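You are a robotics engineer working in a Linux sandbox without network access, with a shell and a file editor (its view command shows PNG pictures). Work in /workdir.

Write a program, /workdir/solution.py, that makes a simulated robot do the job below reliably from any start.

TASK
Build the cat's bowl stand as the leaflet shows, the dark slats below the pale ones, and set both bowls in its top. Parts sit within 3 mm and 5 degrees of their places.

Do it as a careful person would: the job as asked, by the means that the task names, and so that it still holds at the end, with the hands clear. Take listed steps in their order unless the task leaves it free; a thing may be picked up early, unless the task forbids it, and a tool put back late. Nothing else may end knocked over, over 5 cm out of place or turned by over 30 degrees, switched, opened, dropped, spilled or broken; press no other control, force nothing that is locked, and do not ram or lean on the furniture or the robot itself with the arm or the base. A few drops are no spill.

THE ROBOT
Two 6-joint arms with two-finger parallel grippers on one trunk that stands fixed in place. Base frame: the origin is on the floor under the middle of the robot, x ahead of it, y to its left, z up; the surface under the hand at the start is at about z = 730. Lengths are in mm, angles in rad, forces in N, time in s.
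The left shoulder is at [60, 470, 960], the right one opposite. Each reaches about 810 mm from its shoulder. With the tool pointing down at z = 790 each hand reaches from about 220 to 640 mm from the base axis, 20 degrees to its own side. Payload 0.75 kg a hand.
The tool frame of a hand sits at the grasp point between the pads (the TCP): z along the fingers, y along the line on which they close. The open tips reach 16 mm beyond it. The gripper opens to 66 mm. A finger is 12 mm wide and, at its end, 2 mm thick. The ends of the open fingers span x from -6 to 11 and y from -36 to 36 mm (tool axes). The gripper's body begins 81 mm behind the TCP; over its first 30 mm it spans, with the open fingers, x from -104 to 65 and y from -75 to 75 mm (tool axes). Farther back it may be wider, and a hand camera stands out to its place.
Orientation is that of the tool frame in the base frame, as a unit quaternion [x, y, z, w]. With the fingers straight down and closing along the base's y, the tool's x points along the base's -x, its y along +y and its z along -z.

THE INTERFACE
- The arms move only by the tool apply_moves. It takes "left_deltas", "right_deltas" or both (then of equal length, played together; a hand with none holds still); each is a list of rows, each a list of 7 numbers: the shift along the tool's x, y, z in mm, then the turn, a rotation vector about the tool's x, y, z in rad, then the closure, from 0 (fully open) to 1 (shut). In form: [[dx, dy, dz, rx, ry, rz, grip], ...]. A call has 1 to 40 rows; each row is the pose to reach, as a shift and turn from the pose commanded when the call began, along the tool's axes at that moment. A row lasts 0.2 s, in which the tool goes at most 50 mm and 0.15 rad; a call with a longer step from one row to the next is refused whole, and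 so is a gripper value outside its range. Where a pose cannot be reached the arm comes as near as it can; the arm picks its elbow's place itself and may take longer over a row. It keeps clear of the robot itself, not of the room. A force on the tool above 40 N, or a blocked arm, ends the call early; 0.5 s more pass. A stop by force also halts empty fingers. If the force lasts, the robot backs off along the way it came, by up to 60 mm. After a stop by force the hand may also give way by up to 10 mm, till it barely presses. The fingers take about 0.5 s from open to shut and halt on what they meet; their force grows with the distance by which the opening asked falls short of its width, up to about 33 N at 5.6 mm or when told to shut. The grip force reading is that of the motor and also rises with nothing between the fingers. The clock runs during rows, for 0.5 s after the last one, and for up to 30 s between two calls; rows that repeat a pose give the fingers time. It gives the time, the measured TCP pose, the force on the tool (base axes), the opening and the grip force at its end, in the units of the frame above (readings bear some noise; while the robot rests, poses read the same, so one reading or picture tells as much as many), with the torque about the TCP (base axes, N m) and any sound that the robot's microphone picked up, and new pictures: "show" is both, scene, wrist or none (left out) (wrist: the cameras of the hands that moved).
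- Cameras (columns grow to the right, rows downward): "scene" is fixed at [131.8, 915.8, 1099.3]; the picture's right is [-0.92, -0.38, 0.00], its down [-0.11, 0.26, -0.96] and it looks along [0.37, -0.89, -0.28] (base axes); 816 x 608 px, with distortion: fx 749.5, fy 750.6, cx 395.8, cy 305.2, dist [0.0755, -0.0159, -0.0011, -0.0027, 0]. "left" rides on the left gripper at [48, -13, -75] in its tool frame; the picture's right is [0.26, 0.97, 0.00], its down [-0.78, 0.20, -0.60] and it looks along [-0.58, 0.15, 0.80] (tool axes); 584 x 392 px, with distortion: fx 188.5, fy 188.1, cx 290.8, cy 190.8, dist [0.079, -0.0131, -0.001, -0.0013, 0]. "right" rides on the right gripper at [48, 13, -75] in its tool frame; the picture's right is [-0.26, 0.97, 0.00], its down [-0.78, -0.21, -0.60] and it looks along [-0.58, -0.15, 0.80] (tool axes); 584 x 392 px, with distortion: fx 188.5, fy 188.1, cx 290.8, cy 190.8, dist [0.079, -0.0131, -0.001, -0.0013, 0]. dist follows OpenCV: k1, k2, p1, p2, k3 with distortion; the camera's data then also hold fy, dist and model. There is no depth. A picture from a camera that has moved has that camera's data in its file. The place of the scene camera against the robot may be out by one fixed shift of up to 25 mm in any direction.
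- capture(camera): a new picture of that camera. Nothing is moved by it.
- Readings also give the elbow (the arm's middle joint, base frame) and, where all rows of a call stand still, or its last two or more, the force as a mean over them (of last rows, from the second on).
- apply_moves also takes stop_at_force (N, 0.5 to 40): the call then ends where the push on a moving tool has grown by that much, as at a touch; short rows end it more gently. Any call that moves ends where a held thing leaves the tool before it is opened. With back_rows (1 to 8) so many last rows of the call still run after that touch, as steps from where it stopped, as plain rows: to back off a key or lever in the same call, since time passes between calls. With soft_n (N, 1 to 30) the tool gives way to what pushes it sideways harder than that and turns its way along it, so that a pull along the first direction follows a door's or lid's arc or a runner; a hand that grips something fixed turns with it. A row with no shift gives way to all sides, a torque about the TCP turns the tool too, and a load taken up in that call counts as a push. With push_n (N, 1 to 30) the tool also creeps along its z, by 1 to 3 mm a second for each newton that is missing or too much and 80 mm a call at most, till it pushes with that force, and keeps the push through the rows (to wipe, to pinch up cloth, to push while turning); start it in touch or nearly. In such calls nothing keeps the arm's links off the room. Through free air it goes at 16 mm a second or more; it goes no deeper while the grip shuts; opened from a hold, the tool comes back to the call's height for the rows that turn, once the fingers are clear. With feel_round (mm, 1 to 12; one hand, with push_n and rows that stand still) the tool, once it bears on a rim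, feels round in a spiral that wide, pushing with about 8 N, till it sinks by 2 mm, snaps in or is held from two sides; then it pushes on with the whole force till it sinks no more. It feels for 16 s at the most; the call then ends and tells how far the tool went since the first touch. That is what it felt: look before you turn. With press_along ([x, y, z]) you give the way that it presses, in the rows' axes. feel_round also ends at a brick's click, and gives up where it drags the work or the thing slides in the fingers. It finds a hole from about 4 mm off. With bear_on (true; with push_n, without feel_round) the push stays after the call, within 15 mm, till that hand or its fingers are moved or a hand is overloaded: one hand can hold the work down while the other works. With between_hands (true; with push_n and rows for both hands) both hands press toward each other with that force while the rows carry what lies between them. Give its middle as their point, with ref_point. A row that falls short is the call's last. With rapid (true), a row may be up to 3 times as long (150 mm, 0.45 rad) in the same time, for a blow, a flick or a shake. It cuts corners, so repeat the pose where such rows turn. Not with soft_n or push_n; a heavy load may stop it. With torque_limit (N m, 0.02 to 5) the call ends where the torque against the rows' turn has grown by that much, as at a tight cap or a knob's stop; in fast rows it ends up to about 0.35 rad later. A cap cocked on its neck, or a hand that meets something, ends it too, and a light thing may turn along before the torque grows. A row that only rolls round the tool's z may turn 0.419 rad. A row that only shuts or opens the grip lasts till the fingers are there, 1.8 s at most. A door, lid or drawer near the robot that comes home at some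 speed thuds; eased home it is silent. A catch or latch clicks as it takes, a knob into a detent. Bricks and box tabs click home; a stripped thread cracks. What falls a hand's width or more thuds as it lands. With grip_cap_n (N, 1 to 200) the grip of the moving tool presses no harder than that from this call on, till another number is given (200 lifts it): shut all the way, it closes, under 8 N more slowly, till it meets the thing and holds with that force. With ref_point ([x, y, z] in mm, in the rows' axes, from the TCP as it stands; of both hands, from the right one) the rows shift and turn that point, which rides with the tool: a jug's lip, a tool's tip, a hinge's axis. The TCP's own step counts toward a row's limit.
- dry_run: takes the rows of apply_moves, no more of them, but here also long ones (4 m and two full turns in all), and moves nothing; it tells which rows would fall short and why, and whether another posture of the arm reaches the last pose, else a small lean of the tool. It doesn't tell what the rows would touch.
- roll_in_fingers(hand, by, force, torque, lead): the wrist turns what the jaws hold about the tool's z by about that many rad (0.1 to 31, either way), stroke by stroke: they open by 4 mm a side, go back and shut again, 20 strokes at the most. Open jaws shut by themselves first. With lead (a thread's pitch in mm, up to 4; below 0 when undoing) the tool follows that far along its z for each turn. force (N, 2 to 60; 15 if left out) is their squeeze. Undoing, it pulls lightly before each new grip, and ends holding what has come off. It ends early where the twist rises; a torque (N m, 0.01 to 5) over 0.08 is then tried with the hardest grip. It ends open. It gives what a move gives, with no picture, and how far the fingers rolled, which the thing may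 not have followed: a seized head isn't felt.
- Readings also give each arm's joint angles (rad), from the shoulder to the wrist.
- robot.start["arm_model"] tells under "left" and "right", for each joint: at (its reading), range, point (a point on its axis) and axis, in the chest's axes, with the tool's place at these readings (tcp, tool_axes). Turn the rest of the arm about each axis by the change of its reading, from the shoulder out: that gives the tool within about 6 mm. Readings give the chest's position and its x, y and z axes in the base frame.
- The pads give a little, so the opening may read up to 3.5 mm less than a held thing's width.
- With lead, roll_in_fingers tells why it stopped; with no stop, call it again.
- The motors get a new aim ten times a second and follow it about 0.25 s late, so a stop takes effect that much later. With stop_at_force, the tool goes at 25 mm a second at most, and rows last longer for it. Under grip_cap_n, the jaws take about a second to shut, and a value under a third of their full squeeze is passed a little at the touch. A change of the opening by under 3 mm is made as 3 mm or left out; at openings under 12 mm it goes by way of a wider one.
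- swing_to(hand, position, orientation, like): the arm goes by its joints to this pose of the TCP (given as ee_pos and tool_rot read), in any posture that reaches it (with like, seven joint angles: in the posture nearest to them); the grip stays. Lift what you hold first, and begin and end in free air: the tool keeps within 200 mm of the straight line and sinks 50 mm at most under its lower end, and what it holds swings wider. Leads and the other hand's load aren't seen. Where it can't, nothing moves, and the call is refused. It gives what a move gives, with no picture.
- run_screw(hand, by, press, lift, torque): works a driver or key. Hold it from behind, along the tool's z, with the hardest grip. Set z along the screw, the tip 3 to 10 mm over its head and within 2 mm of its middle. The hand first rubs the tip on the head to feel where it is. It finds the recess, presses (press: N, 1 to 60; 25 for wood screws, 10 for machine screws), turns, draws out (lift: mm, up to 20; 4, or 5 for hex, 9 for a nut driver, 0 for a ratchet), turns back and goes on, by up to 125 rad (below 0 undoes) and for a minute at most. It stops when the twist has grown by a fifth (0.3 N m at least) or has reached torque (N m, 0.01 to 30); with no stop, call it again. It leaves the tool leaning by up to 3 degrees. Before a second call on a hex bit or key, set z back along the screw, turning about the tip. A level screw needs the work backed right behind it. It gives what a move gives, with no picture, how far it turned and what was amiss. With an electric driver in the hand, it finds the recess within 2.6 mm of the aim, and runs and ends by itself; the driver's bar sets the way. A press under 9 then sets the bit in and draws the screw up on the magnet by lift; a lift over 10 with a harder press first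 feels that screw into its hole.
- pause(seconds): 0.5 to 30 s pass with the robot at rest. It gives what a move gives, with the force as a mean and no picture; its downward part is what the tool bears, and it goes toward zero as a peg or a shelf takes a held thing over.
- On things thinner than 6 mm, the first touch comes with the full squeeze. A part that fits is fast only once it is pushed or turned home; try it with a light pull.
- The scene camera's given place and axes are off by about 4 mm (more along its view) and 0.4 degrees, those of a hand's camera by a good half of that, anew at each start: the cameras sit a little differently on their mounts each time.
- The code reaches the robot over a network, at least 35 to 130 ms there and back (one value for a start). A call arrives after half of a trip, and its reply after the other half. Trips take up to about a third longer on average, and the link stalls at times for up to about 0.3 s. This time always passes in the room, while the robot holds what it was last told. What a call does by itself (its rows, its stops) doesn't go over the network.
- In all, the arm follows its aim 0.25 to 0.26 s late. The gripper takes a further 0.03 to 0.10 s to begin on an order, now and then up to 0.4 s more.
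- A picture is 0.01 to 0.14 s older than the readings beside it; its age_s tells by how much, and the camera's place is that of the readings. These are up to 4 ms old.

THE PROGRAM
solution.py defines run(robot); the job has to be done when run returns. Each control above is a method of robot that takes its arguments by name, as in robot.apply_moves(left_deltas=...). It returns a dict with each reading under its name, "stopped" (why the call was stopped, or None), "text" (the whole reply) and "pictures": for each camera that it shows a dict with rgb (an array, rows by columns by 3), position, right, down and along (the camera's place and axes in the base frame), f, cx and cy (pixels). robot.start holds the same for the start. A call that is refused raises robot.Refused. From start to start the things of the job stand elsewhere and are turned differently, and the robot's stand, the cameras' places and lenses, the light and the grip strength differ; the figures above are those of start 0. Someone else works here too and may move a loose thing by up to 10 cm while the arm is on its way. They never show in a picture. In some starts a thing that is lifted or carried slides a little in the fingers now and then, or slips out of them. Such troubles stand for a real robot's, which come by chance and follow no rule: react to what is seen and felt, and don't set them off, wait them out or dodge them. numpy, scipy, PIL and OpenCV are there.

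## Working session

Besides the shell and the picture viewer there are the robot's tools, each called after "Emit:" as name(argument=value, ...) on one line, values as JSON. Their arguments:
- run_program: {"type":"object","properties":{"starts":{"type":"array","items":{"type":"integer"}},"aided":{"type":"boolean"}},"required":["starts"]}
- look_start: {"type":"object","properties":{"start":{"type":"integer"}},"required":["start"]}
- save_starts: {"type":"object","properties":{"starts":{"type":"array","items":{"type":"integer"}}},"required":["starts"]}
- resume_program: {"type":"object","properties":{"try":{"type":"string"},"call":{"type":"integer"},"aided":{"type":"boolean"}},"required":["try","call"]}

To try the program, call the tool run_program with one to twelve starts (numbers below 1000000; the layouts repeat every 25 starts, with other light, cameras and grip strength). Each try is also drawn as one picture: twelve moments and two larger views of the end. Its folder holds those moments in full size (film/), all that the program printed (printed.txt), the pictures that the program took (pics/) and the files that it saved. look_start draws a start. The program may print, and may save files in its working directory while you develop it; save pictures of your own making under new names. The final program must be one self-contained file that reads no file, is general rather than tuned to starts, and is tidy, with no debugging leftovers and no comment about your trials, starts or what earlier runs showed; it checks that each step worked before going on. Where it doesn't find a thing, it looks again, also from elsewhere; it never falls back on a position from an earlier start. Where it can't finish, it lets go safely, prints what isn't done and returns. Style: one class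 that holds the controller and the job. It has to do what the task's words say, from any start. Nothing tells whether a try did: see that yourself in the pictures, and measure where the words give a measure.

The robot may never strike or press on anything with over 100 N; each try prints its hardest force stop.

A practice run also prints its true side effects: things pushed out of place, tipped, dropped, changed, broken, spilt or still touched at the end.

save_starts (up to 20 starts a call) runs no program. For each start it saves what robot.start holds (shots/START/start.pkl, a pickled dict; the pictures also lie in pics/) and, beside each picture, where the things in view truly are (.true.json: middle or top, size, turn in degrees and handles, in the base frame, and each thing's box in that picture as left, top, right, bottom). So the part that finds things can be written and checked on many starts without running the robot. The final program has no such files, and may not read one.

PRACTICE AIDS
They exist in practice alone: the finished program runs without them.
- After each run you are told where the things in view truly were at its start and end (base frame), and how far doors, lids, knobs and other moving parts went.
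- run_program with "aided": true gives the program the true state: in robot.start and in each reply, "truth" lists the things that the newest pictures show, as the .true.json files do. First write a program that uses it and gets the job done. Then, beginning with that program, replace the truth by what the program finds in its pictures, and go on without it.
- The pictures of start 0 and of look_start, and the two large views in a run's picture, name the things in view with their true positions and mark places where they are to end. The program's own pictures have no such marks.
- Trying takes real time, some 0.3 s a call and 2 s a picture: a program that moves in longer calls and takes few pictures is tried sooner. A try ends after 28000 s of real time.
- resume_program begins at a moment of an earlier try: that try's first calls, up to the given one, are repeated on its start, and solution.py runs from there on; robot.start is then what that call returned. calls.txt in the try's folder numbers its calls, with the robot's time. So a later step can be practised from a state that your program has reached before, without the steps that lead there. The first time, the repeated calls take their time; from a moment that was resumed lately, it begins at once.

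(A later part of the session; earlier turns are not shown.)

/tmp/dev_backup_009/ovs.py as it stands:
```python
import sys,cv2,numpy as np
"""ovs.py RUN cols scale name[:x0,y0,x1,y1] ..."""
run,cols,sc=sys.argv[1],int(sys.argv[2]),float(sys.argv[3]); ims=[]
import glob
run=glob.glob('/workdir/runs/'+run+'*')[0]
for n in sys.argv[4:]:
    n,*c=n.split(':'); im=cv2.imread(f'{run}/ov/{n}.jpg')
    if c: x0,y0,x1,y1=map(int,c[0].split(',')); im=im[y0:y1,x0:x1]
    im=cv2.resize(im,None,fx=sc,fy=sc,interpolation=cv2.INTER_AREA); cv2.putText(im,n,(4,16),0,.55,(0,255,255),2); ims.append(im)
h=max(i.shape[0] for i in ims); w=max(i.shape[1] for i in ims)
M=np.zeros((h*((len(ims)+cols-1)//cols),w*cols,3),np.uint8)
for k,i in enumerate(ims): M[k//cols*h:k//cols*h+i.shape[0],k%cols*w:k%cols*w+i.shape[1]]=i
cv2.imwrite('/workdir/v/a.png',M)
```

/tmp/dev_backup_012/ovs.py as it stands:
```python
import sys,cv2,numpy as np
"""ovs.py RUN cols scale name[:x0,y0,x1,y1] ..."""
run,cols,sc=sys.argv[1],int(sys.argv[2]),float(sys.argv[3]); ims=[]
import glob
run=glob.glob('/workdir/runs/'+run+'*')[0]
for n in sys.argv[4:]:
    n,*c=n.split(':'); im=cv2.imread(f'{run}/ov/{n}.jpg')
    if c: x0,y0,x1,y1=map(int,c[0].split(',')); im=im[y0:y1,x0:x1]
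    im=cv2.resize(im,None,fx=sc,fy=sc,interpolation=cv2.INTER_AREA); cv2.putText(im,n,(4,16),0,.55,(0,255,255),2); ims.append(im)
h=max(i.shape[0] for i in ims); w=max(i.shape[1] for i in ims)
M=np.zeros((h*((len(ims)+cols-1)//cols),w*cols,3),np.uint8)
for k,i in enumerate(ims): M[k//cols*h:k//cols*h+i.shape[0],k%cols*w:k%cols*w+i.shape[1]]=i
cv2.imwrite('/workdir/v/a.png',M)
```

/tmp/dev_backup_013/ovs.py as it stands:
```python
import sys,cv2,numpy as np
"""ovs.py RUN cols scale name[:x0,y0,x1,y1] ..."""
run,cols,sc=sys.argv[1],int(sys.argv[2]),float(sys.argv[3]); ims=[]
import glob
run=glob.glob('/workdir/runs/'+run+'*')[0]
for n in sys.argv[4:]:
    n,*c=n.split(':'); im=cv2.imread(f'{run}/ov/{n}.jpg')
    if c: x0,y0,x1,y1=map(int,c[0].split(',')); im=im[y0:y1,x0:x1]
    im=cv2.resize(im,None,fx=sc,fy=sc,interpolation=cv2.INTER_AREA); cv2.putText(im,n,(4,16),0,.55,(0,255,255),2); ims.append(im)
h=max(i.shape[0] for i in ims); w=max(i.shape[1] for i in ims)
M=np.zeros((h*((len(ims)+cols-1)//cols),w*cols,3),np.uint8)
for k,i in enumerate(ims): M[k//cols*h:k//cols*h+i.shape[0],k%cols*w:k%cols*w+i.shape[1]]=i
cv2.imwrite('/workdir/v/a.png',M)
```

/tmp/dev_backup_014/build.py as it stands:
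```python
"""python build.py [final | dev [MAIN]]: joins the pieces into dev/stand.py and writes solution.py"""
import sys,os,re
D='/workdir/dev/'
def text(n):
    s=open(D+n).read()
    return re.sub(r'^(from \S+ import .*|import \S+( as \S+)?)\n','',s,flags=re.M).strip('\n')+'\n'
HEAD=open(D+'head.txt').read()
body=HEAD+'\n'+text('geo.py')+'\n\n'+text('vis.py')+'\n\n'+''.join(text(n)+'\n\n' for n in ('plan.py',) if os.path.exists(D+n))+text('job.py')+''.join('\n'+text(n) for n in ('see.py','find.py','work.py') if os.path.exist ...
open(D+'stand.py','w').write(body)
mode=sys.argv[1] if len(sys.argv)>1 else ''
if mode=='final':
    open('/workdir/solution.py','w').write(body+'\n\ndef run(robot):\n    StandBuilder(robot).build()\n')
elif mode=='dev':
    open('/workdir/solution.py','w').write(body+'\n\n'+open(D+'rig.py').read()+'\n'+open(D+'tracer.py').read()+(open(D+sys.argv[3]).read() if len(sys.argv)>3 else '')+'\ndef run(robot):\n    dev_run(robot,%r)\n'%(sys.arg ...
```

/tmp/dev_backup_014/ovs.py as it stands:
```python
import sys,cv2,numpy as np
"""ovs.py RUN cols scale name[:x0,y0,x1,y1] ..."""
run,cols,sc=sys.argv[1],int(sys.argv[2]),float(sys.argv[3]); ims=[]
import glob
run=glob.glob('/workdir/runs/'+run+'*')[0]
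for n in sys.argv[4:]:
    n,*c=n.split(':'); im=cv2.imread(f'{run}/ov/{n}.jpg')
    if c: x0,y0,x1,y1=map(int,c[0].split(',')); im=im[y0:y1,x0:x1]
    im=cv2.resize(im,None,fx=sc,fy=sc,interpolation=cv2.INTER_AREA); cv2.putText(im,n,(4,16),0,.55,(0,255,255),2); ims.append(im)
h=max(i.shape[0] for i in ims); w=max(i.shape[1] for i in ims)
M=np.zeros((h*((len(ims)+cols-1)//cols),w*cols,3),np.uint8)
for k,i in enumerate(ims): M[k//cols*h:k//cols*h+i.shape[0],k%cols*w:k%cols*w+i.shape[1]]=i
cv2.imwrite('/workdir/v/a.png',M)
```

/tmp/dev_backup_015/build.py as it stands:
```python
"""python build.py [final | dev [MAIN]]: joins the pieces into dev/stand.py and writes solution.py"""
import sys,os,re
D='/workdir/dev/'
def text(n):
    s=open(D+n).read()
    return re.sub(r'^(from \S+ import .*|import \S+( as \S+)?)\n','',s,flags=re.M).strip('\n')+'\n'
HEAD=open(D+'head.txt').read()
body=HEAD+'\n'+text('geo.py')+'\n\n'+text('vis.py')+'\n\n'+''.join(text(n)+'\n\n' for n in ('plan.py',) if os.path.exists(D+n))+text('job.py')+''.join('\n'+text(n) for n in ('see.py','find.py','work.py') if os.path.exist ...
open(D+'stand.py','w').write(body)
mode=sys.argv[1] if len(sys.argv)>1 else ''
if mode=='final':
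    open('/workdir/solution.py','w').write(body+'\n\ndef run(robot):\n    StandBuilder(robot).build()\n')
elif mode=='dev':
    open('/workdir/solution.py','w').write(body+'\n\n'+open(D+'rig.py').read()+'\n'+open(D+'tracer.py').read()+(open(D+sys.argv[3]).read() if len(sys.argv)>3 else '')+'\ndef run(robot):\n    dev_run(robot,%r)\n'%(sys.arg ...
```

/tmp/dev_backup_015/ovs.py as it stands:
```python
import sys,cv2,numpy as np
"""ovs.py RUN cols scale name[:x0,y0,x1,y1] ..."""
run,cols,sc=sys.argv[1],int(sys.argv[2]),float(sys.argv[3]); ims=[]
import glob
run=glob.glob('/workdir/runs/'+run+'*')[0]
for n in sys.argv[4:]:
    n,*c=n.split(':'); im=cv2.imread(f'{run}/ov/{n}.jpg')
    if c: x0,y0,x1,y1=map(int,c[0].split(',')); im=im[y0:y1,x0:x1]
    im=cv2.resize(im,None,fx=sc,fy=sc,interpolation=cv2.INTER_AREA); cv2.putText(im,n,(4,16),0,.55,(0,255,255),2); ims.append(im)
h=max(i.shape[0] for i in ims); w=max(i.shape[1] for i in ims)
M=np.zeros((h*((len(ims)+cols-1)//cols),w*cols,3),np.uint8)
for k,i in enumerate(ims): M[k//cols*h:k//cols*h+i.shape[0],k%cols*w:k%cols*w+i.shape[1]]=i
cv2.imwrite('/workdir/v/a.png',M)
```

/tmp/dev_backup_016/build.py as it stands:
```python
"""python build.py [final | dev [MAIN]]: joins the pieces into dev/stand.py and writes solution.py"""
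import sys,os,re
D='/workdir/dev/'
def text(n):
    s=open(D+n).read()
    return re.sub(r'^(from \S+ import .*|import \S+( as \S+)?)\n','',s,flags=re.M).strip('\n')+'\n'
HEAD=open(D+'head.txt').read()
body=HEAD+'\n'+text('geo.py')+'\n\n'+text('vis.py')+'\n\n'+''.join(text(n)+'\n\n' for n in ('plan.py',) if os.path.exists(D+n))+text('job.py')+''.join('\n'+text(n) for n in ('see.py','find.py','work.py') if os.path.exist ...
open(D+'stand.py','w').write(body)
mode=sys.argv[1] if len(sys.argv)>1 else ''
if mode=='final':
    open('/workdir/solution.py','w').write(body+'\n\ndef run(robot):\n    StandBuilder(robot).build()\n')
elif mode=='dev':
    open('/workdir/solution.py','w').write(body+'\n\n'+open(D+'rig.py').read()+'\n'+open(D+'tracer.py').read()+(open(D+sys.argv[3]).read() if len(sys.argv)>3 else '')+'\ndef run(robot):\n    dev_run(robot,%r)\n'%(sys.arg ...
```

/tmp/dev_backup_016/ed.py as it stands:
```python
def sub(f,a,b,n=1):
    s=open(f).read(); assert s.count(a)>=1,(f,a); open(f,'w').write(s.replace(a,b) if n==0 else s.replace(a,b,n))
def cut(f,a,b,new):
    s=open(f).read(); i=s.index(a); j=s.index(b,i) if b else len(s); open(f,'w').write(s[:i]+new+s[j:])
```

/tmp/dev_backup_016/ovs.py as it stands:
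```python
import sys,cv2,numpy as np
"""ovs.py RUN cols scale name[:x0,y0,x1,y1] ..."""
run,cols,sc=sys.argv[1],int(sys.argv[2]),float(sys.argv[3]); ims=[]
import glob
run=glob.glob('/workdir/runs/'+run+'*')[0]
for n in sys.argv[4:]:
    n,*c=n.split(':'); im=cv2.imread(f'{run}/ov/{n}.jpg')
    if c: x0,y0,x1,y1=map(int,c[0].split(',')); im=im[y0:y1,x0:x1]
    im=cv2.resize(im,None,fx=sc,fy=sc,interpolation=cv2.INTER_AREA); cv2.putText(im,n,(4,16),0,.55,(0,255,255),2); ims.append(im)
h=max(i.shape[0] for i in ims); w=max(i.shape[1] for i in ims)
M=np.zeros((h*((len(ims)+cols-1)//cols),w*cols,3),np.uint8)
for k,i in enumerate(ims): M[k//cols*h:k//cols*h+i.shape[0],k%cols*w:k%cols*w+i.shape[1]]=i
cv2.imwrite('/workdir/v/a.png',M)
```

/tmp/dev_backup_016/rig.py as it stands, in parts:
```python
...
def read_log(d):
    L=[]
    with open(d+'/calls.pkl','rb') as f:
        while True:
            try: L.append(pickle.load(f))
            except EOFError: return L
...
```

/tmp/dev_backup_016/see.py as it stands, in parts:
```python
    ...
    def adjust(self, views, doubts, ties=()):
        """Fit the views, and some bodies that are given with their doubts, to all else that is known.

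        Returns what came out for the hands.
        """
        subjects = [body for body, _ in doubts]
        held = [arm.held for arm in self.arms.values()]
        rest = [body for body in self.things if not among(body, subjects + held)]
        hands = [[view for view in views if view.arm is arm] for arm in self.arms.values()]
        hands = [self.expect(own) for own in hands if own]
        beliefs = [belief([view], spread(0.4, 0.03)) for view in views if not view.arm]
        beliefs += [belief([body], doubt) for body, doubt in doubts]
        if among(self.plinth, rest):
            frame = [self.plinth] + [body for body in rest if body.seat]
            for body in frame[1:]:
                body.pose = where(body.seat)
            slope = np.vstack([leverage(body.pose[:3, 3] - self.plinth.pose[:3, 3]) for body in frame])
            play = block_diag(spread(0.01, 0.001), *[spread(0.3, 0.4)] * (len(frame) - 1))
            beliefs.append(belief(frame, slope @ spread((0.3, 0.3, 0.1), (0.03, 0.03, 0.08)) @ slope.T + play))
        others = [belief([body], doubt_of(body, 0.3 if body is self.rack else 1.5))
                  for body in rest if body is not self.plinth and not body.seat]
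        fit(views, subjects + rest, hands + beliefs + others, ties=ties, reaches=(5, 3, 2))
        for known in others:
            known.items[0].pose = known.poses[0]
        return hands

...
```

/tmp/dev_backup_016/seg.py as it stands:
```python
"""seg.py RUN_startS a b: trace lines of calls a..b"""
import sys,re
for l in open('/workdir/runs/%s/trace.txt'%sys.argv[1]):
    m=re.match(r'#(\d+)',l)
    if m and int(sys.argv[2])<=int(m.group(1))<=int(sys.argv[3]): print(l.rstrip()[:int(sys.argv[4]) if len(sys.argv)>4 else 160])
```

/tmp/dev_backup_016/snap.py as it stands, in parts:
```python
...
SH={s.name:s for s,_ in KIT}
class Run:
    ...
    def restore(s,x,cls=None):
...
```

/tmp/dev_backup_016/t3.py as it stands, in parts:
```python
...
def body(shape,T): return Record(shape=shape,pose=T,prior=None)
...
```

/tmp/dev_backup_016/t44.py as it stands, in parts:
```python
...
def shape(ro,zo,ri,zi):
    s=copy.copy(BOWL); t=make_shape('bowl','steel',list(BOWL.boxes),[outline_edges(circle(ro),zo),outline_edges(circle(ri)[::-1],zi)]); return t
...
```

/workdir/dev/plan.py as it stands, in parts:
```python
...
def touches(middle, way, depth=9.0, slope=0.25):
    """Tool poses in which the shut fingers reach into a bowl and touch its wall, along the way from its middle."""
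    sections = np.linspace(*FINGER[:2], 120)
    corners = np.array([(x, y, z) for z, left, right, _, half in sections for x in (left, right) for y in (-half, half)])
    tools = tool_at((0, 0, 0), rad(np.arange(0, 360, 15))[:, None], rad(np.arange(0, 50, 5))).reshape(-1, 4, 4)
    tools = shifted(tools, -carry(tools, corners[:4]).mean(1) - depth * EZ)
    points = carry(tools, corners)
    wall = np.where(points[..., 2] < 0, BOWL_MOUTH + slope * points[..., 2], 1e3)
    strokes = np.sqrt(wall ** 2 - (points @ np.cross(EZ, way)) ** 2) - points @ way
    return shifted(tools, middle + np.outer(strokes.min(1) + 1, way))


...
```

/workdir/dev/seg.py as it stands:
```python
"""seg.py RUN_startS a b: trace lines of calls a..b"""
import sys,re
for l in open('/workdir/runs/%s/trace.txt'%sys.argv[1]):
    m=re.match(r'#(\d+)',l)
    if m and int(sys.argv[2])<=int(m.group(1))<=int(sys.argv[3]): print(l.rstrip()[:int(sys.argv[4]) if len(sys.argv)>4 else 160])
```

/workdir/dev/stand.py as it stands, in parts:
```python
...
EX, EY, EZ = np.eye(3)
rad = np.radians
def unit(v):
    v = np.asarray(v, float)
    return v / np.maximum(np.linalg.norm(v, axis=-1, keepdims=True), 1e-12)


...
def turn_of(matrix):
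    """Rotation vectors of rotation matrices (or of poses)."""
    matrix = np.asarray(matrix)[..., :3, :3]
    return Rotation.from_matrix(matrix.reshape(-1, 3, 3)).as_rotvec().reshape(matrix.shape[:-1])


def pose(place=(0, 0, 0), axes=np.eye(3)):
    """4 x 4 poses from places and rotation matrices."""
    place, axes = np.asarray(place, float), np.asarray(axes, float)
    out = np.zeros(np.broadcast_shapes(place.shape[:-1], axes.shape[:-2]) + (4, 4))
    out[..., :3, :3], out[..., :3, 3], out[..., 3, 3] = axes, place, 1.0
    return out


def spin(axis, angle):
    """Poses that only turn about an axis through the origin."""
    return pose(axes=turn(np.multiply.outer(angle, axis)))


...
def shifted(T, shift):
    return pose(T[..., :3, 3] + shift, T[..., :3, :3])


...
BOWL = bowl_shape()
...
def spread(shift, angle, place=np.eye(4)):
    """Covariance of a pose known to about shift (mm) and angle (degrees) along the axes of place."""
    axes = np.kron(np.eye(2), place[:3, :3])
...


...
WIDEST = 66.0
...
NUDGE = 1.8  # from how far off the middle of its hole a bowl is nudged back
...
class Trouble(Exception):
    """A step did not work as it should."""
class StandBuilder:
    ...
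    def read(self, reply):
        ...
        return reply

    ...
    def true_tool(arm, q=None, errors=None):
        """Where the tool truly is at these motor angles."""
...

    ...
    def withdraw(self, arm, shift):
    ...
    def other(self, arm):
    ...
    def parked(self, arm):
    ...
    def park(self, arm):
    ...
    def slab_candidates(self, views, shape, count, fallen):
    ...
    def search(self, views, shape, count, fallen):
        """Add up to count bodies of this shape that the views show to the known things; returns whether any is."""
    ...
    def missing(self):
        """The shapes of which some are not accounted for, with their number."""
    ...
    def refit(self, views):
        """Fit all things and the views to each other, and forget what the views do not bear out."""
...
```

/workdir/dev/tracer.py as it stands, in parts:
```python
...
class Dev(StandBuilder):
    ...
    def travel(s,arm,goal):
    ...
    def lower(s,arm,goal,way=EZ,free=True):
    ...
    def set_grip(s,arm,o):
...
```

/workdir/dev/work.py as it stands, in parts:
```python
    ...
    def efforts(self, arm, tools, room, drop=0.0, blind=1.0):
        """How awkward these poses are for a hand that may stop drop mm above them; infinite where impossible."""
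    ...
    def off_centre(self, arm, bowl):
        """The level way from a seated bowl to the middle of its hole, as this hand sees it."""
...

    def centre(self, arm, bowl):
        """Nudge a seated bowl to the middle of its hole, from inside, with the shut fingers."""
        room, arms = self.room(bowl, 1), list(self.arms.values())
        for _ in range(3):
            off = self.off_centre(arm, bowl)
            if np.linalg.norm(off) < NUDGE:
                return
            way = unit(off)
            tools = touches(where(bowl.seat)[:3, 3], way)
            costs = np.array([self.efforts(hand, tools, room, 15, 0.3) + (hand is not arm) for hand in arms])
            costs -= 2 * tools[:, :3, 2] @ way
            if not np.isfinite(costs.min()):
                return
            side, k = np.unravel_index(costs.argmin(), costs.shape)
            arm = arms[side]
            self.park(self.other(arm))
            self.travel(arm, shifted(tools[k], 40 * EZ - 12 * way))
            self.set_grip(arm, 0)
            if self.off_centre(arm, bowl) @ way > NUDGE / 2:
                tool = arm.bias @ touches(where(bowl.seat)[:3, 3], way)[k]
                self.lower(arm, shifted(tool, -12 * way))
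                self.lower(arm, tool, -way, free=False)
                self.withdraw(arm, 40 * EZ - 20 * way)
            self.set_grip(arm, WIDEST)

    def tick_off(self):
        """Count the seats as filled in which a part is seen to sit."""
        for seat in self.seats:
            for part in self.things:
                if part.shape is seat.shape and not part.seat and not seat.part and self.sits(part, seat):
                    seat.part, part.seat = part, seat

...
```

```bash
cd /workdir/dev; python - <<'EOF'
from ed import *
cut('work.py',"    def centre(self, arm, bowl):","    def tick_off(self):",'''    def centre(self, arm, bowl):
        """Nudge a seated bowl till it is seen in the middle of its hole."""
        lookout = self.true_tool(arm)
        for _ in range(3):
            off = self.off_centre(arm, bowl)
            if np.linalg.norm(off) < NUDGE:
                return
            self.push_bowl(bowl, off)
            self.park(self.other(arm))
            self.travel(arm, lookout)

    def push_bowl(self, bowl, shift):
        """Shift a seated bowl a little, from inside, with the shut fingers."""
        way, room, arms = unit(shift), self.room(bowl, 1), list(self.arms.values())
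        tools = touches(bowl.pose[:3, 3] + shift, way)
        costs = np.array([self.efforts(arm, tools, room, 15, 0.3) + self.parked(arm) for arm in arms])
        side, k = np.unravel_index((costs - 2 * tools[:, :3, 2] @ way).argmin(), costs.shape)
        if not np.isfinite(costs[side, k]):
            raise Trouble('the bowl cannot be reached in its hole')
        arm = arms[side]
        self.park(self.other(arm))
        self.travel(arm, shifted(tools[k], 45 * EZ - 12 * way))
        self.off_centre(arm, bowl)
        tool = arm.bias @ touches(bowl.pose[:3, 3] + shift, way)[k]
        self.set_grip(arm, 0)
        self.lower(arm, shifted(tool, -12 * way))
        self.lower(arm, tool, -way, free=False)
        self.withdraw(arm, 40 * EZ - 20 * way)
        self.set_grip(arm, WIDEST)

''')
sub('plan.py',"strokes.min(1) + 1, way","strokes.min(1) + 0.5, way")
sub('see.py',"play = block_diag(spread(0.01, 0.001), *[spread(0.3, 0.4)] * (len(frame) - 1))","play = block_diag(spread(0.01, 0.001), *[spread(1.2 if body.shape is BOWL else 0.3, 0.4) for body in frame[1:]])")
from rig import read_log
L=read_log('/workdir/runs/017_start53'); print(L[0][2]['truth'][0]); print([t['name'] for t in L[0][2]['truth']])
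EOF
cat > t45.py <<'EOF'
"""t45.py RUN...: things that moved while no hand was near them"""
import sys,glob,numpy as np
from rig import read_log
for pat in sys.argv[1:]:
  for d in sorted(glob.glob('/workdir/runs/%s*'%pat)):
    try: L=read_log(d)
    except Exception: continue
    known=[]; hands=[]
    for n,(nm,k,r) in enumerate(L):
        if isinstance(r,str): continue
        for h in ('left','right'):
            if h+'_ee_pos' in r and r[h+'_opening']<45: hands.append((n,np.array(r[h+'_ee_pos']),r['time']))
        for t in r.get('truth') or []:
            if 'centre' not in t: continue
            c=np.array(t['centre'],float); same=[x for x in known if x[0]==t['name']]
            hit=[x for x in same if np.linalg.norm(x[1]-c)<8]
            if hit: hit[0][2]=n; continue
            near=min([np.linalg.norm(p-c) for m,p,_ in hands if m>n-130],default=999)
            if n>50 and near>150 and same and c[2]<795:
                o=min([x for x in same if not any(np.linalg.norm(np.array(u.get('centre',[0,0,0]))-x[1])<8 for u in r['truth'])] or same,key=lambda x:np.linalg.norm(x[1]-c))
                print(d[-11:],'#%d'%n,t['name'],o[1],'(last #%d)'%o[2],'->',c,'hand %.0f'%near)
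            known.append([t['name'],c,n])
EOF
python t45.py 013 015 016 017
```

```text
{'name': 'grooved leg', 'centre': [342.0, 157.0, 789.0], 'size': [28.0, 28.0, 94.0], 'yaw': 169.0, 'tilt': 0, 'foot_top_z': [742.0, 836.0]}
['grooved leg', 'grooved leg', 'grooved leg', 'grooved leg', 'dark side slat', 'dark side slat', 'pale side slat', 'pale side slat', 'end panel', 'end panel', 'stand top', 'cat bowl', 'cat bowl', 'stand plinth', 'bowl stand job board', 'bowl stand leaflet']
013_start32 #113 grooved leg [355.  71. 789.] (last #112) -> [209. 217.  51.] hand 792
013_start32 #114 grooved leg [209. 217.  51.] (last #113) -> [348. 381.  14.] hand 829
015_start35 #526 cat bowl [ 440. -323.  763.] (last #525) -> [ 414. -308.  763.] hand 154
017_start53 #130 cat bowl [ 674. -305.  763.] (last #129) -> [ 743. -254.  763.] hand 199
```

```bash
cd /workdir/dev; python - <<'EOF'
import glob,re
for d in sorted(glob.glob('/workdir/runs/01[3567]*')):
    try: L=open(d+'/trace.txt').read().split('\n')
    except: continue
    cur=''
    for i,l in enumerate(L):
        w=l.split()
        if len(w)<2: continue
        if w[1] in('PUT','PICK','SETDOWN'): cur=l[:48]; first=True
        if w[1]=='look' and 'PICK' in cur and first:
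            first=False; g=[float(x) for x in re.search(r'\] \[([^|]*)\|',l).group(1).split()]
            if max(map(abs,g))>6 or float(w[3])<.55: print(d[-11:],cur,'|',l[:80])
        if w[1]=='FORGET' and 'TROUBLE' not in ''.join(L[i-3:i]) and 'FOUND' not in L[i-1] and 'FOUND' not in L[i+1]: print(d[-11:],cur,'|',l[:80])
EOF
head -3 ../runs/017_start67/trace.txt | cut -c1-150; python seg.py 013_start32 100 120 150; python seg.py 017_start53 104 162 140
```

```text
013_start32 #109 SETDOWN leg | #126 FORGET leg [410.  22. 774.] 0.53
015_start35 #524 PICK pale slat [ 534. -247.  758.] right [  | #528 FORGET bowl [ 458. -328.  782.] 0.22
015_start35 #801 PICK bowl [ 769. -429.  770.] right [-24. - | #804   look rs 0.16 n=[99  7] [0.4 -0.1 0.2|-0.4 0.6 0.3] ERR[-44.8  34.1 -75.7]
015_start35 #801 PICK bowl [ 769. -429.  770.] right [-24. - | #810 FORGET bowl [ 769. -430.  770.] 0.29
015_start35 #849 PICK bowl [ 730. -421.  775.] right [-24. - | #852   look rs 0.17 n=[105   7] [-1.1 0.2 0.1|-0.8 -1.7 0.1] ERR[-87.6  39.9 -51
015_start35 #849 PICK bowl [ 730. -421.  775.] right [-24. - | #858 FORGET bowl [ 729. -420.  776.] 0.14
015_start36 #42 PICK leg [460. 158. 774.] left [ 0.  0. -7.] | #46   look ls 0.84 n=[119  45] [11.4 -1.6 2.6|-0.6 0.7 0.0]
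017_start53 #215 PICK dark slat [ 524. -211.  758.] right [  | #219 FORGET bowl [ 682. -310.  781.] 0.27
017_start67 #619 PICK pale slat [507. -97. 798.] right [ -0. | #622   look rs 0.89 n=[62 58] [20.9 10.5 10.4|-0.5 0.1 -0.3]
VICTIMS {np.str_('pale slat'): np.int64(2), np.str_('leg'): np.int64(2), np.str_('end panel'): np.int64(2)}
#49 FOUND 14 MISSING [('leg', 1)]
#94 FOUND leg[333, 175, 788]:0.71 MISSING []
#102   watch rs 0.69 n=[145  38] [-0.1 -0.0 0.0|0.1 0.2 -0.1] goal [-0.4 1.7 35.2|0.1 2.2 -0.5]
#103   low [-0.7 -1.0 -3.4|0.1 0.4 -0.4] F2 h 17.4..17.6
#104   GUESS merit was 27.8 [0.8 -0.6 0.4|-0.3 -1.5 -2.0]
#104   watch r 0.71 n=[125] [-0.4 0.0 -0.0|-0.3 -0.9 -0.3] goal [-0.8 -2.1 17.8|0.1 -0.4 -0.1]
#105   down [1.6 1.1 6.9|0.2 -0.6 0.2] F6 h 13.8..14.2
#107   watch rs 0.68 n=[145  32] [0.9 -0.1 -1.1|0.3 1.8 0.2] goal [0.6 -0.0 14.6|0.0 1.2 0.0]
#108 TROUBLE the far right leg does not go in
#109   shut 15.2
#109 SETDOWN leg
#110 travel right [425.  28. 849.] MISS [5.8 0.8 10.2|0.5 -1.2 0.4]
#111   down [1.5 -0.9 -1.6|-0.4 -0.1 0.1] F7
#104   look rs 0.82 n=[86 48] [-0.1 0.1 -0.1|0.2 0.5 -0.6]
#106   low [-0.8 0.5 -0.4|-0.1 -0.2 0.3] F2
#107   down [-0.0 -0.2 -0.1|-0.2 0.2 -0.1] F1
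#108   shut 27.0
#110 DROPPED leg at [ 555. -314.  848.] opening 14.9
#110 TROUBLE the right hand was stopped: injected drop
#111   shut 14.9
#111 SETDOWN leg
#112   down [1.7 0.5 7.4|0.4 -0.7 0.2] F0
#124   look rrs 0.76 n=[174  95  42] [2.8 0.7 0.0|-0.3 -0.5 0.9]
#124   GROOVES turned
#124 PICK leg [ 565. -320.  789.] right [0. 0. 7.] h2/l7 cost 0.1 open 41 for near right leg
#127   look rs 0.73 n=[87 52] [0.0 -0.1 0.1|0.4 0.3 -0.7]
#129   low [-0.3 0.0 -0.3|0.2 0.0 -0.0] F1
#130   down [0.6 0.2 0.2|-0.0 0.0 0.1] F2
#131   shut 27.3
#133   watch r 0.61 n=[79] [-0.2 -0.1 -0.0|0.4 0.3 -0.4]
#133 PUT near right leg [509. -83. 797.] h0/l7
#136   watch rs 0.75 n=[78 43] [0.1 0.0 0.1|-0.0 -0.2 0.2] goal [-0.8 1.6 39.7|-0.0 -0.0 0.1]
#137   low [0.6 -0.8 -0.2|0.1 -0.0 -0.0] F1 h 21.7..21.8
#138   watch r 0.64 n=[78] [-0.1 -0.0 -0.0|-0.0 -0.0 0.1] goal [0.6 -0.8 21.9|0.1 -0.0 -0.1]
#139   down [-0.2 -0.2 -0.8|-0.1 -0.1 -0.1] F2 h 6.1..6.2
#141   watch rs 0.70 n=[78 38] [0.1 -0.0 -0.2|0.0 -0.1 -0.2] goal [-0.2 -0.2 6.3|-0.2 -0.1 0.0]
#142   down [0.2 -0.3 2.1|0.1 -0.1 -0.2] F10 h 0.1..0.1
#148   look rs 0.79 n=[83 61] [-0.1 -0.1 0.2|0.1 -0.1 -0.7] goal [-0.1 -0.1 0.2|0.1 -0.1 -0.7]
#148   GROOVES turned
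#159   look llrrs 0.82 n=[187 120 200 117  81] [0.1 -0.3 -0.0|-0.3 -0.2 0.6] goal [-0.0 -0.4 0.1|-0.3 0.0 89.5]
#159 TROUBLE the near right leg does not sit right
#159 PICK leg [509. -83. 797.] right [0. 0. 7.] h-90/l-7 cost 0.4 open 41 for near right leg
#162   look rs 0.80 n=[88 80] [-0.1 0.2 0.0|0.1 0.2 -0.3]
```

```bash
cd /workdir/dev; python - <<'EOF'
import glob,re
for d in sorted(glob.glob('/workdir/runs/01[23567]*')):
    try: L=open(d+'/trace.txt').read().split('\n')
    except: continue
    for i,l in enumerate(L):
        if 'left the tool' in l or 'slipped out' in l:
            f=next((x for x in L[i:] if 'FORGET' in x),''); g=next((x for x in L[i:] if 'FOUND' in x),'')
            print(d[-11:],re.search(r'row \d+|slipped',l).group(0),f[:60],'|',g[:70])
EOF
python ovs.py 017_start53 3 0.45 $(ls ../runs/017_start53/ov | awk -F. '{n=substr($1,1,3)+0; if(n>296&&n<=343) print $1}' | sed -n '2p;3p;4p;13p;14p;15p')
```

```text
015_start35 row 6 #761 FORGET bowl [436. 132. 906.] 0.93 | #801 FOUND bowl[769, -429, 770]:0.58 MISSING []
015_start38 row 6 #526 FORGET bowl [ 603. -332.  896.] 0.93 | #567 FOUND bowl[601, -364, 784]:0.95 MISSING []
015_start44 row 5 #540 FORGET pale slat [ 512. -158.  795.] 0.86 | #583 FOUND pale slat[511, -156, 758]:0.84 MISSING []
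015_start44 row 19 #760 FORGET top [563. 278. 913.] 0.88 | #800 FOUND  MISSING [('top', 1)]
016_start44 row 8 #505 FORGET bowl [ 585. -305.  909.] 0.94 | #556 FOUND bowl[581, -345, 782]:0.96 MISSING []
016_start48 row 5 #191 FORGET dark slat [ 504. -219.  798.] 0.73 | #242 FOUND dark slat[501, -219, 759]:0.70 MISSING []
017_start50 row 5 #177 FORGET dark slat [ 506. -198.  796.] 0.77 | #228 FOUND dark slat[505, -197, 757]:0.72 MISSING []
017_start64 row 5 #375 FORGET pale slat [414. -69. 798.] 0.91 | #417 FOUND pale slat[413, -68, 758]:0.85 MISSING []
017_start67 row 5 #230 FORGET leg [ 454. -113.  798.] 0.84 | #283 FOUND leg[431, -105, 756]:0.80 MISSING []
```

View /workdir/v/a.png

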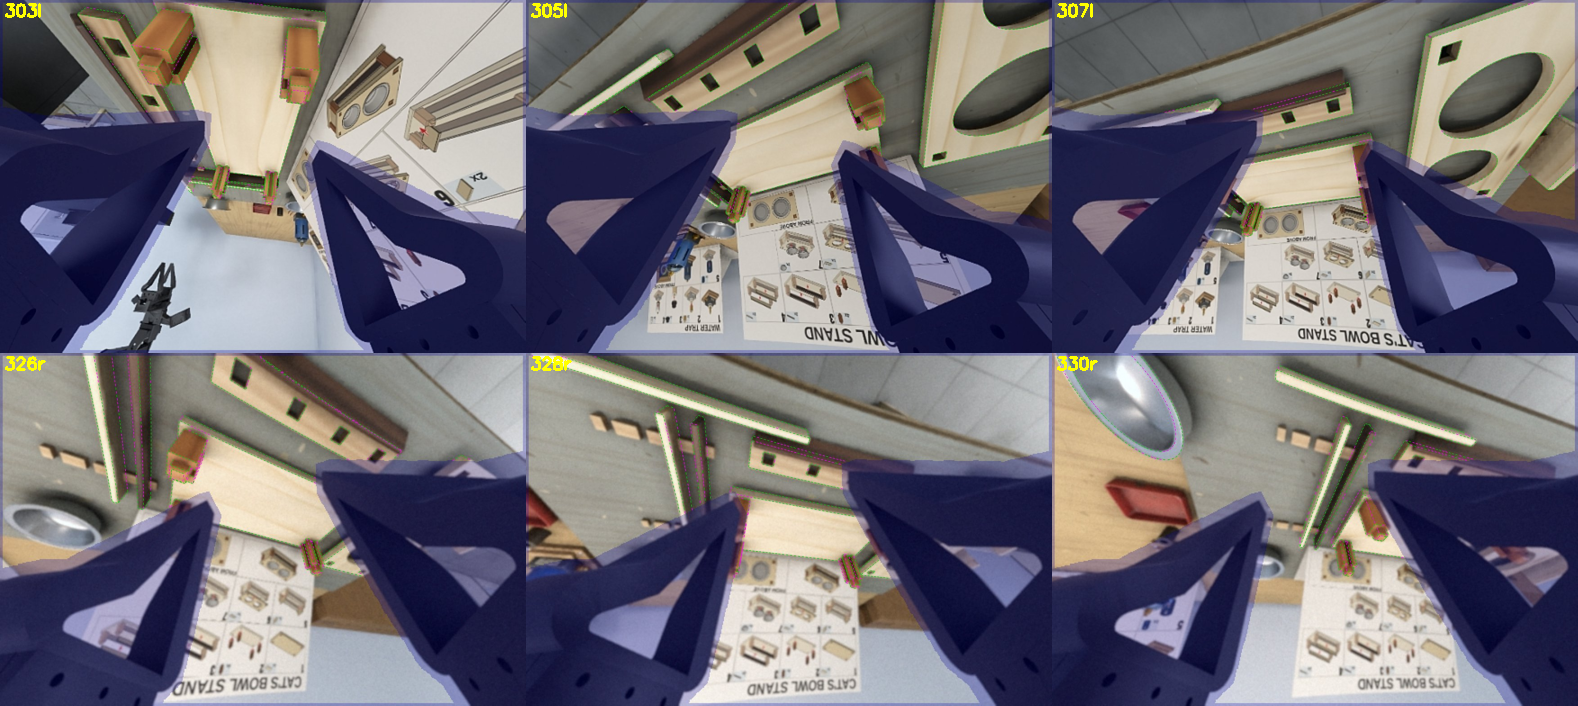

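```bash
cd /workdir/dev; cat t42.py; sed -n '/^def edge_volume/,/^def orange/p' vis.py; sed -n '/^def resting_doubt/,/^def doubt_of/p' vis.py; python - <<'EOF'
from rig import read_log
for s,n,key in ((53,343,'dark'),(55,292,'dark'),(60,399,'dark'),(68,388,'panel'),(64,465,'pale'),(67,619,'pale')):
    L=read_log('/workdir/runs/017_start%d'%s); T={}
    for nm,k,r in L[n-40:n]:
        for t in r.get('truth') or []:
            if key in t['name']: T[tuple(t['centre'])]=t
    print(s,[{k:v for k,v in t.items() if k!='name'} for t in T.values() if t['tilt']>3])
EOF
```

```text
"""fallen search on old runs: t42.py RUN snapn first last shape"""
from snap import *
import resource
r=Run(sys.argv[1]); a,z=int(sys.argv[2]),int(sys.argv[3]); x=[x for x in r.snaps if x['n']<a][-1]
b,_,part=r.restore(x); [setattr(m,'held',None) for m in b.arms.values()]; b.forget(part); views=[]
for n in range(a,z):
    nm,k,rep=r.R.L[n]
    if nm=='capture': r.R.n=n-1; views.append(b.picture(k['camera']))
    else: b.read(rep)
print(len(views),[(t['centre'],t['yaw'],t['tilt']) for t in {tuple(t['centre']):t for v in views for t in v.truth if part.shape.name in t['name']}.values()])
b.refit(views); t=time.time()
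C=list(b.slab_candidates(views,part.shape,8,True))
for sc,o in C: print('%.2f'%sc,o.pose[:3,3].round(),'tilt %.0f'%np.degrees(np.arccos(abs(o.pose[2,2]))),'%.0f s'%(time.time()-t))
print(resource.getrusage(resource.RUSAGE_SELF).ru_maxrss//1024)
o=max(C,key=lambda c:c[0])[1]; b.things.append(o); ims=[]
for v in best_views(views,o,6,b.things):
    x,y=pixels(v,o.pose[None,:3,3])[0].astype(int); x=np.clip(x,90,490); y=max(y,65); ims.append(overlay(v,b.things,3)[3*y-195:3*y+195,3*x-270:3*x+270])
sheet(ims,3); b.refit(views); print(agreement(o),o.pose[:3,3],o.support.round().tolist())
def edge_volume(views, xs, ys, heights, signed, width):
    """For 16 ways across a level edge, how clearly (0 to 255) the views show one at each point of a grid."""
    grid = np.stack(np.meshgrid(xs, ys, [0], indexing='ij'), -1).reshape(-1, 3)
    near, seen = np.zeros((16, len(heights), len(grid)), np.float32), np.zeros((len(heights), len(grid)), np.float32)
    for view in views:
        distances = edge_distances(view)
        distances = distances if signed else np.minimum(distances, np.roll(distances, 8, 0))
        for layer, height in enumerate(heights):
            at = pixels(view, grid + height * EZ)
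            rows = np.flatnonzero(sample(view.free, at) > 0.99)
            dx, dy = (pixels(view, grid[rows] + height * EZ + way) - at[rows] for way in (EX, EY))
            u, v = np.round(at[rows]).astype(int).T
            sharp = np.minimum(np.sqrt(np.abs(dx[:, 0] * dy[:, 1] - dx[:, 1] * dy[:, 0])), 1)
            for k in range(16):
                way = np.cos(k * np.pi / 8) * dx + np.sin(k * np.pi / 8) * dy
                bins = np.round(np.arctan2(way[:, 0], -way[:, 1]) * 8 / np.pi).astype(int) % 16
                near[k, layer, rows] += sharp / (1 + (distances[bins, v, u] / (4 * width)) ** 2)
            seen[layer, rows] += sharp
    near *= 255 / (seen + 0.2)
    return near.astype(np.uint16).reshape(16, len(heights), len(xs), len(ys))


def upper_outline(shape, attitude, most=48):
    """Points round the face that looks up, and for each of them the way (0 to 15) across its edge."""
    edges = carry(attitude, shape.edges)
    up = edges[:, 2:, 2].max(1)
    a, b, first, second = np.swapaxes(edges[up > up.max() - 0.01], 0, 1)
    along = (b - a) * np.sign(np.sum(np.cross(b - a, EZ) * (first + second), 1, keepdims=True))
    ways = np.round(np.arctan2(along[:, 1], along[:, 0]) * 8 / np.pi).astype(int) % 16
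    rows = np.unique(np.linspace(0, 2 * len(a) - 1, most).astype(int))
    return (a[rows // 2] + (b - a)[rows // 2] * (0.25 + 0.5 * (rows % 2))[:, None]), ways[rows // 2]


def sweep(views, shape, heights, area, turns, count, cell=2.5, width=2.0):
    """The likeliest poses, best first, of a shape in one of these turns whose upper face lies within these heights."""
    xs, ys = np.arange(*area[0], cell), np.arange(*area[1], cell)
    pad = int(np.linalg.norm(shape.bounds[1]) / cell) + 2
    volume = np.pad(edge_volume(views, xs, ys, heights, shape.kind == 'pale', width), [(0, 0)] * 2 + [(pad, pad)] * 2)
    best, best_turn, best_height = np.zeros((3, len(xs), len(ys)), np.float32)
    for index, attitude in enumerate(turns):
        points, ways = upper_outline(shape, attitude)
        lowest = points[:, 2].min()
        layers = np.abs((points[:, 2:] - lowest) - (heights - heights[0])).argmin(1)
        total = np.zeros((len(heights) - layers.max(), len(xs), len(ys)), np.uint16)
        for (i, j), layer, way in zip(np.round(points[:, :2] / cell).astype(int) + pad, layers, ways):
            total += volume[way, layer:layer + len(total), i:i + len(xs), j:j + len(ys)]
        score = total.max(0) / np.float32(len(points))
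        better = score > best
        best[better], best_turn[better] = score[better], index
        best_height[better] = heights[total[:, better].argmax(0)] - lowest
    peaks = np.argwhere(best >= cv2.dilate(best, np.ones((9, 9), np.uint8)))
    peaks = peaks[np.argsort(-best[tuple(peaks.T)])[:count]]
    return [pose([xs[i], ys[j], best_height[i, j]]) @ turns[int(best_turn[i, j])] for i, j in peaks]


def seek(views, body, covariance, blockers=(), widths=(5, 4, 3, 2.5, 2, 1.5), count=400):
    """Roughly move a body, within the covariance, to where the views show its edges."""
    parts = [(view, template(view, body, blockers, 90)) for view in views]

    def score(steps, width):
        poses, total = nudge(body.pose, steps), np.zeros(len(steps))
        for view, part in parts:
            if len(part[0]):
                near, seen = match(view, inverse(view.pose @ view.mount) @ poses, *part, width)
                total += np.sum(near + 0.35 * ~seen, 1)
        return total

    body.pose = nudge(body.pose, anneal(score, covariance, widths, count))


def best_views(views, body, count, blockers=()):
    """The views that show most of the body."""
    shown = np.array([len(edge_points(view, body, blockers).at) for view in views])
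    return [views[k] for k in np.argsort(-shown)[:count] if shown[k] > 0.15 * shown.max()]


def face_colour(views, body, blockers=()):
    """The median colour of a slab's upper face."""
    local = np.stack(np.meshgrid(*[np.linspace(-0.6, 0.6, 5)] * 3), -1).reshape(-1, 3)
    up = np.argmax(np.abs(body.pose[2, :3]))
    local[:, up] = np.sign(body.pose[2, up])
    points, colours = carry(body.pose, local * body.shape.bounds[1]), [np.zeros((1, 3))]
    for view in views:
        at = pixels(view, points)
        hidden = blocked((view.pose @ view.mount)[:3, 3], points, [b for b in blockers if b is not body] + view.robot)
        colours.append(sample(view.rgb, at)[(sample(view.free, at) > 0.99) & ~hidden])
    return np.median(np.vstack(colours), 0)


def orange(view):
def resting_doubt(body):
    """How far a body that was found may be off, given that it rests on something."""
    if body.shape is LEG or body.pose[2, 2] ** 2 < 0.98:
        return spread(3, 5)
    return spread(*RESTS[body.shape.name][1:], body.pose)


def doubt_of(body, distance):
53 [{'centre': [382.0, 61.0, 756.0], 'size': [261.0, 8.0, 32.0], 'yaw': 90.0, 'tilt': 138, 'foot_top_z': [741.0, 770.0]}]
55 [{'centre': [461.0, -114.0, 752.0], 'size': [261.0, 8.0, 32.0], 'yaw': -1.0, 'tilt': 115, 'foot_top_z': [741.0, 763.0]}]
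60 [{'centre': [517.0, -218.0, 756.0], 'size': [261.0, 8.0, 32.0], 'yaw': 0.0, 'tilt': 90, 'foot_top_z': [752.0, 760.0]}]
68 [{'centre': [415.0, -50.0, 762.0], 'size': [101.0, 8.0, 63.0], 'yaw': -21.0, 'tilt': 90, 'foot_top_z': [758.0, 766.0]}]
64 [{'centre': [442.0, -46.0, 756.0], 'size': [261.0, 8.0, 32.0], 'yaw': -3.0, 'tilt': 90, 'foot_top_z': [752.0, 760.0]}]
67 [{'centre': [541.0, -85.0, 809.0], 'size': [261.0, 8.0, 32.0], 'yaw': 27.0, 'tilt': 26, 'foot_top_z': [741.0, 876.0]}]
```

```bash
cd /workdir/dev; python build.py; cat > t46.py <<'EOF'
"""t46.py RUN_startS shape [n...]: fallen search on 'search' snapshots, against truth"""
from snap import *
r=Run(sys.argv[1]); shape=next(s for n,s in SH.items() if sys.argv[2] in n); want=[int(a) for a in sys.argv[3:]]
def truth_of(b,views):
    T={tuple(t['centre']):t for v in views for t in v.truth}; pl=next(t for t in T.values() if 'plinth' in t['name'])
    R=spin(EZ,turn_of(b.plinth.pose)[2]-rad((pl['yaw']+180)%180-90))[:3,:3]
    return [(b.plinth.pose[:3,3]+R@(np.array(t['centre'])-pl['centre']-[0,0,1.5]),t) for t in T.values() if shape.name.split()[0] in t['name'] and t['tilt']>3]
for x in r.snaps:
    if x['kind']!='search' or want and x['n'] not in want: continue
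    b,views,_=r.restore(x)
    if not any(s is shape for s,_ in b.missing()): continue
    tr=truth_of(b,views)
    if not tr: continue
    c=tr[0][0]; b.refit(views); t=time.time()
    C=list(b.slab_candidates(views,shape,8,True))
    print('#%d'%x['n'],len(views),'%.0fs'%(time.time()-t),' '.join('%s%.2f/%d(d%d t%d)'%('*'*int(np.linalg.norm(o.pose[:3,3]-c)<12),sc,o.support[:,0].sum(),np.linalg.norm(o.pose[:3,3]-c),np.degrees(np.arccos(abs(o.pose[2,2])))) for sc,o in C),flush=True)
EOF
(python t46.py 017_start53 dark 343 394 441 485 531; python t46.py 017_start68 panel 388 441 485 621) > /tmp/a.txt 2>&1 & (python t46.py 017_start55 dark 292 391 431 477 523; python t46.py 017_start60 dark 399 445 623) > /tmp/b.txt 2>&1; wait; cat /tmp/a.txt /tmp/b.txt; sed -n '/^def unexplained/,/^def edge_volume/p' vis.py; sed -n '/^def edge_distances/,/^def /p' vis.py;  sed -n '/^def orange(/,/^def /p' vis.py
```

```text
#343 21 13s 0.00/315(d305 t29) 0.00/328(d308 t30) 0.00/325(d277 t48) 0.00/354(d200 t66) 0.00/380(d186 t12) 0.00/395(d135 t14) 0.00/210(d358 t47) 0.34/267(d482 t32)
#441 22 14s 0.00/346(d183 t4) 0.00/473(d281 t1) 0.00/398(d70 t8) 0.00/222(d340 t55) 0.00/108(d271 t47) 0.00/195(d110 t24) 0.00/232(d110 t49) 0.00/248(d342 t61)
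#485 21 14s 0.52/336(d122 t16) 0.00/358(d107 t1) 0.56/438(d314 t4) 0.00/384(d307 t7) *0.71/415(d0 t60) 0.50/323(d106 t27) 0.00/268(d325 t32) 0.00/370(d116 t72)
#531 22 13s 0.00/224(d304 t21) 0.00/210(d300 t22) 0.00/425(d148 t1) 0.00/252(d302 t31) 0.00/417(d100 t11) 0.00/343(d332 t54) 0.00/293(d337 t51) 0.56/272(d454 t44)
#388 21 10s 0.43/244(d251 t28) 0.39/74(d376 t40) 0.31/195(d235 t25) 0.00/98(d625 t49) 0.50/257(d248 t15) 0.42/115(d378 t54) 0.31/170(d134 t15) 0.39/131(d280 t34)
#485 20 11s 0.53/287(d250 t38) 0.00/131(d419 t52) 0.60/180(d276 t35) 0.34/289(d195 t82) 0.32/166(d337 t53) 0.58/99(d291 t21) 0.40/214(d143 t18) 0.00/172(d437 t89)
#621 22 11s *0.90/274(d1 t89) 0.49/181(d270 t24) 0.46/299(d247 t38) 0.42/228(d275 t27) 0.56/93(d465 t51) 0.38/137(d437 t46) 0.69/154(d268 t22) 0.00/205(d441 t88)
#292 21 13s 0.00/313(d195 t29) 0.60/482(d18 t21) 0.00/353(d299 t24) 0.00/206(d475 t81) 0.00/439(d281 t0) 0.79/233(d182 t29) 0.00/183(d159 t22) 0.00/359(d455 t6)
#391 20 13s 0.68/353(d200 t2) 0.49/417(d16 t25) 0.00/374(d278 t0) 0.00/272(d433 t2) 0.00/116(d178 t35) 0.00/242(d251 t48) 0.00/223(d151 t38) 0.00/293(d268 t16)
#431 19 13s 0.59/267(d216 t2) 0.00/359(d265 t2) 0.69/555(d155 t17) *0.82/261(d1 t66) 0.00/258(d246 t24) 0.00/339(d517 t5) 0.68/214(d246 t18) 0.00/209(d275 t55)
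#477 22 14s 0.00/469(d19 t32) 0.00/201(d218 t24) 0.00/383(d196 t9) 0.00/123(d288 t57) 0.00/184(d624 t54) 0.00/435(d361 t8) 0.00/191(d363 t41) 0.77/129(d149 t25)
#523 22 14s 0.00/341(d209 t21) 0.59/426(d18 t26) 0.00/366(d57 t84) 0.00/213(d189 t5) 0.00/221(d155 t19) 0.00/289(d424 t49) 0.63/264(d205 t19) 0.00/272(d528 t51)
#399 20 13s 0.00/318(d395 t23) *0.59/408(d1 t87) 0.00/243(d313 t59) 0.00/489(d372 t6) 0.00/349(d365 t47) 0.00/258(d200 t33) 0.00/338(d546 t44) 0.00/188(d207 t16)
#445 22 14s 0.00/367(d462 t11) 0.00/408(d206 t4) 0.00/212(d320 t59) 0.00/102(d379 t41) *0.75/355(d8 t68) 0.87/200(d301 t27) 0.00/250(d258 t47) 0.00/202(d184 t38)
#623 21 13s 0.41/333(d571 t7) *0.70/138(d3 t88) 0.00/285(d312 t52) 0.84/163(d275 t53) 0.00/227(d374 t39) 0.00/327(d380 t42) 0.23/386(d203 t5) 0.00/267(d257 t34)
def unexplained(view, bodies):
    """The view without the edges of the bodies that are known."""
    covered = np.zeros(view.free.shape, np.uint8)
    for body in bodies:
        u, v = np.round(edge_points(view, body, bodies, 2.0).at).astype(int).T
        covered[v, u] = 1
    rest = Record(**vars(view))
    rest.free, rest.distances = view.free * (cv2.dilate(covered, np.ones((4, 4), np.uint8)) == 0), None
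    return rest


def edge_volume(views, xs, ys, heights, signed, width):
def edge_distances(view):
    """For 16 ways from bright to dark, each pixel's distance to the nearest such edge."""
    if view.distances is None:
        smooth = np.sqrt(cv2.GaussianBlur(view.rgb, (0, 0), 0.8) + 10) * 16
        dx, dy = (cv2.Sobel(smooth, cv2.CV_32F, *order) for order in ((1, 0), (0, 1)))
        edge = (cv2.Canny(dx.astype(np.int16), dy.astype(np.int16), 30, 55, L2gradient=True) > 0) & (view.free > 0)
        way = np.arctan2(-dy.sum(2), -dx.sum(2)) * 8 / np.pi
        view.distances = np.stack([
            np.minimum(4 * cv2.distanceTransform((~(edge & (np.abs((way - k + 8) % 16 - 8) < 1))).astype(np.uint8),
                                                 cv2.DIST_L2, 3), 255).astype(np.uint8) for k in range(16)])
    return view.distances


def match(view, local, points, outward, signed, width):
def orange(view):
    """Where the picture has the colour of the legs' wood."""
    if view.orange is None:
        red, green, blue = np.log(cv2.GaussianBlur(view.rgb, (0, 0), 0.7) + 8).transpose(2, 0, 1)
        view.orange = (np.clip((red - green - 0.2) / 0.1, 0, 1) * np.clip((green - blue - 0.2) / 0.1, 0, 1)).astype(np.float32)
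    return view.orange


def orange_rods(views, area, floor, count, blockers=(), cell=5.0):
```

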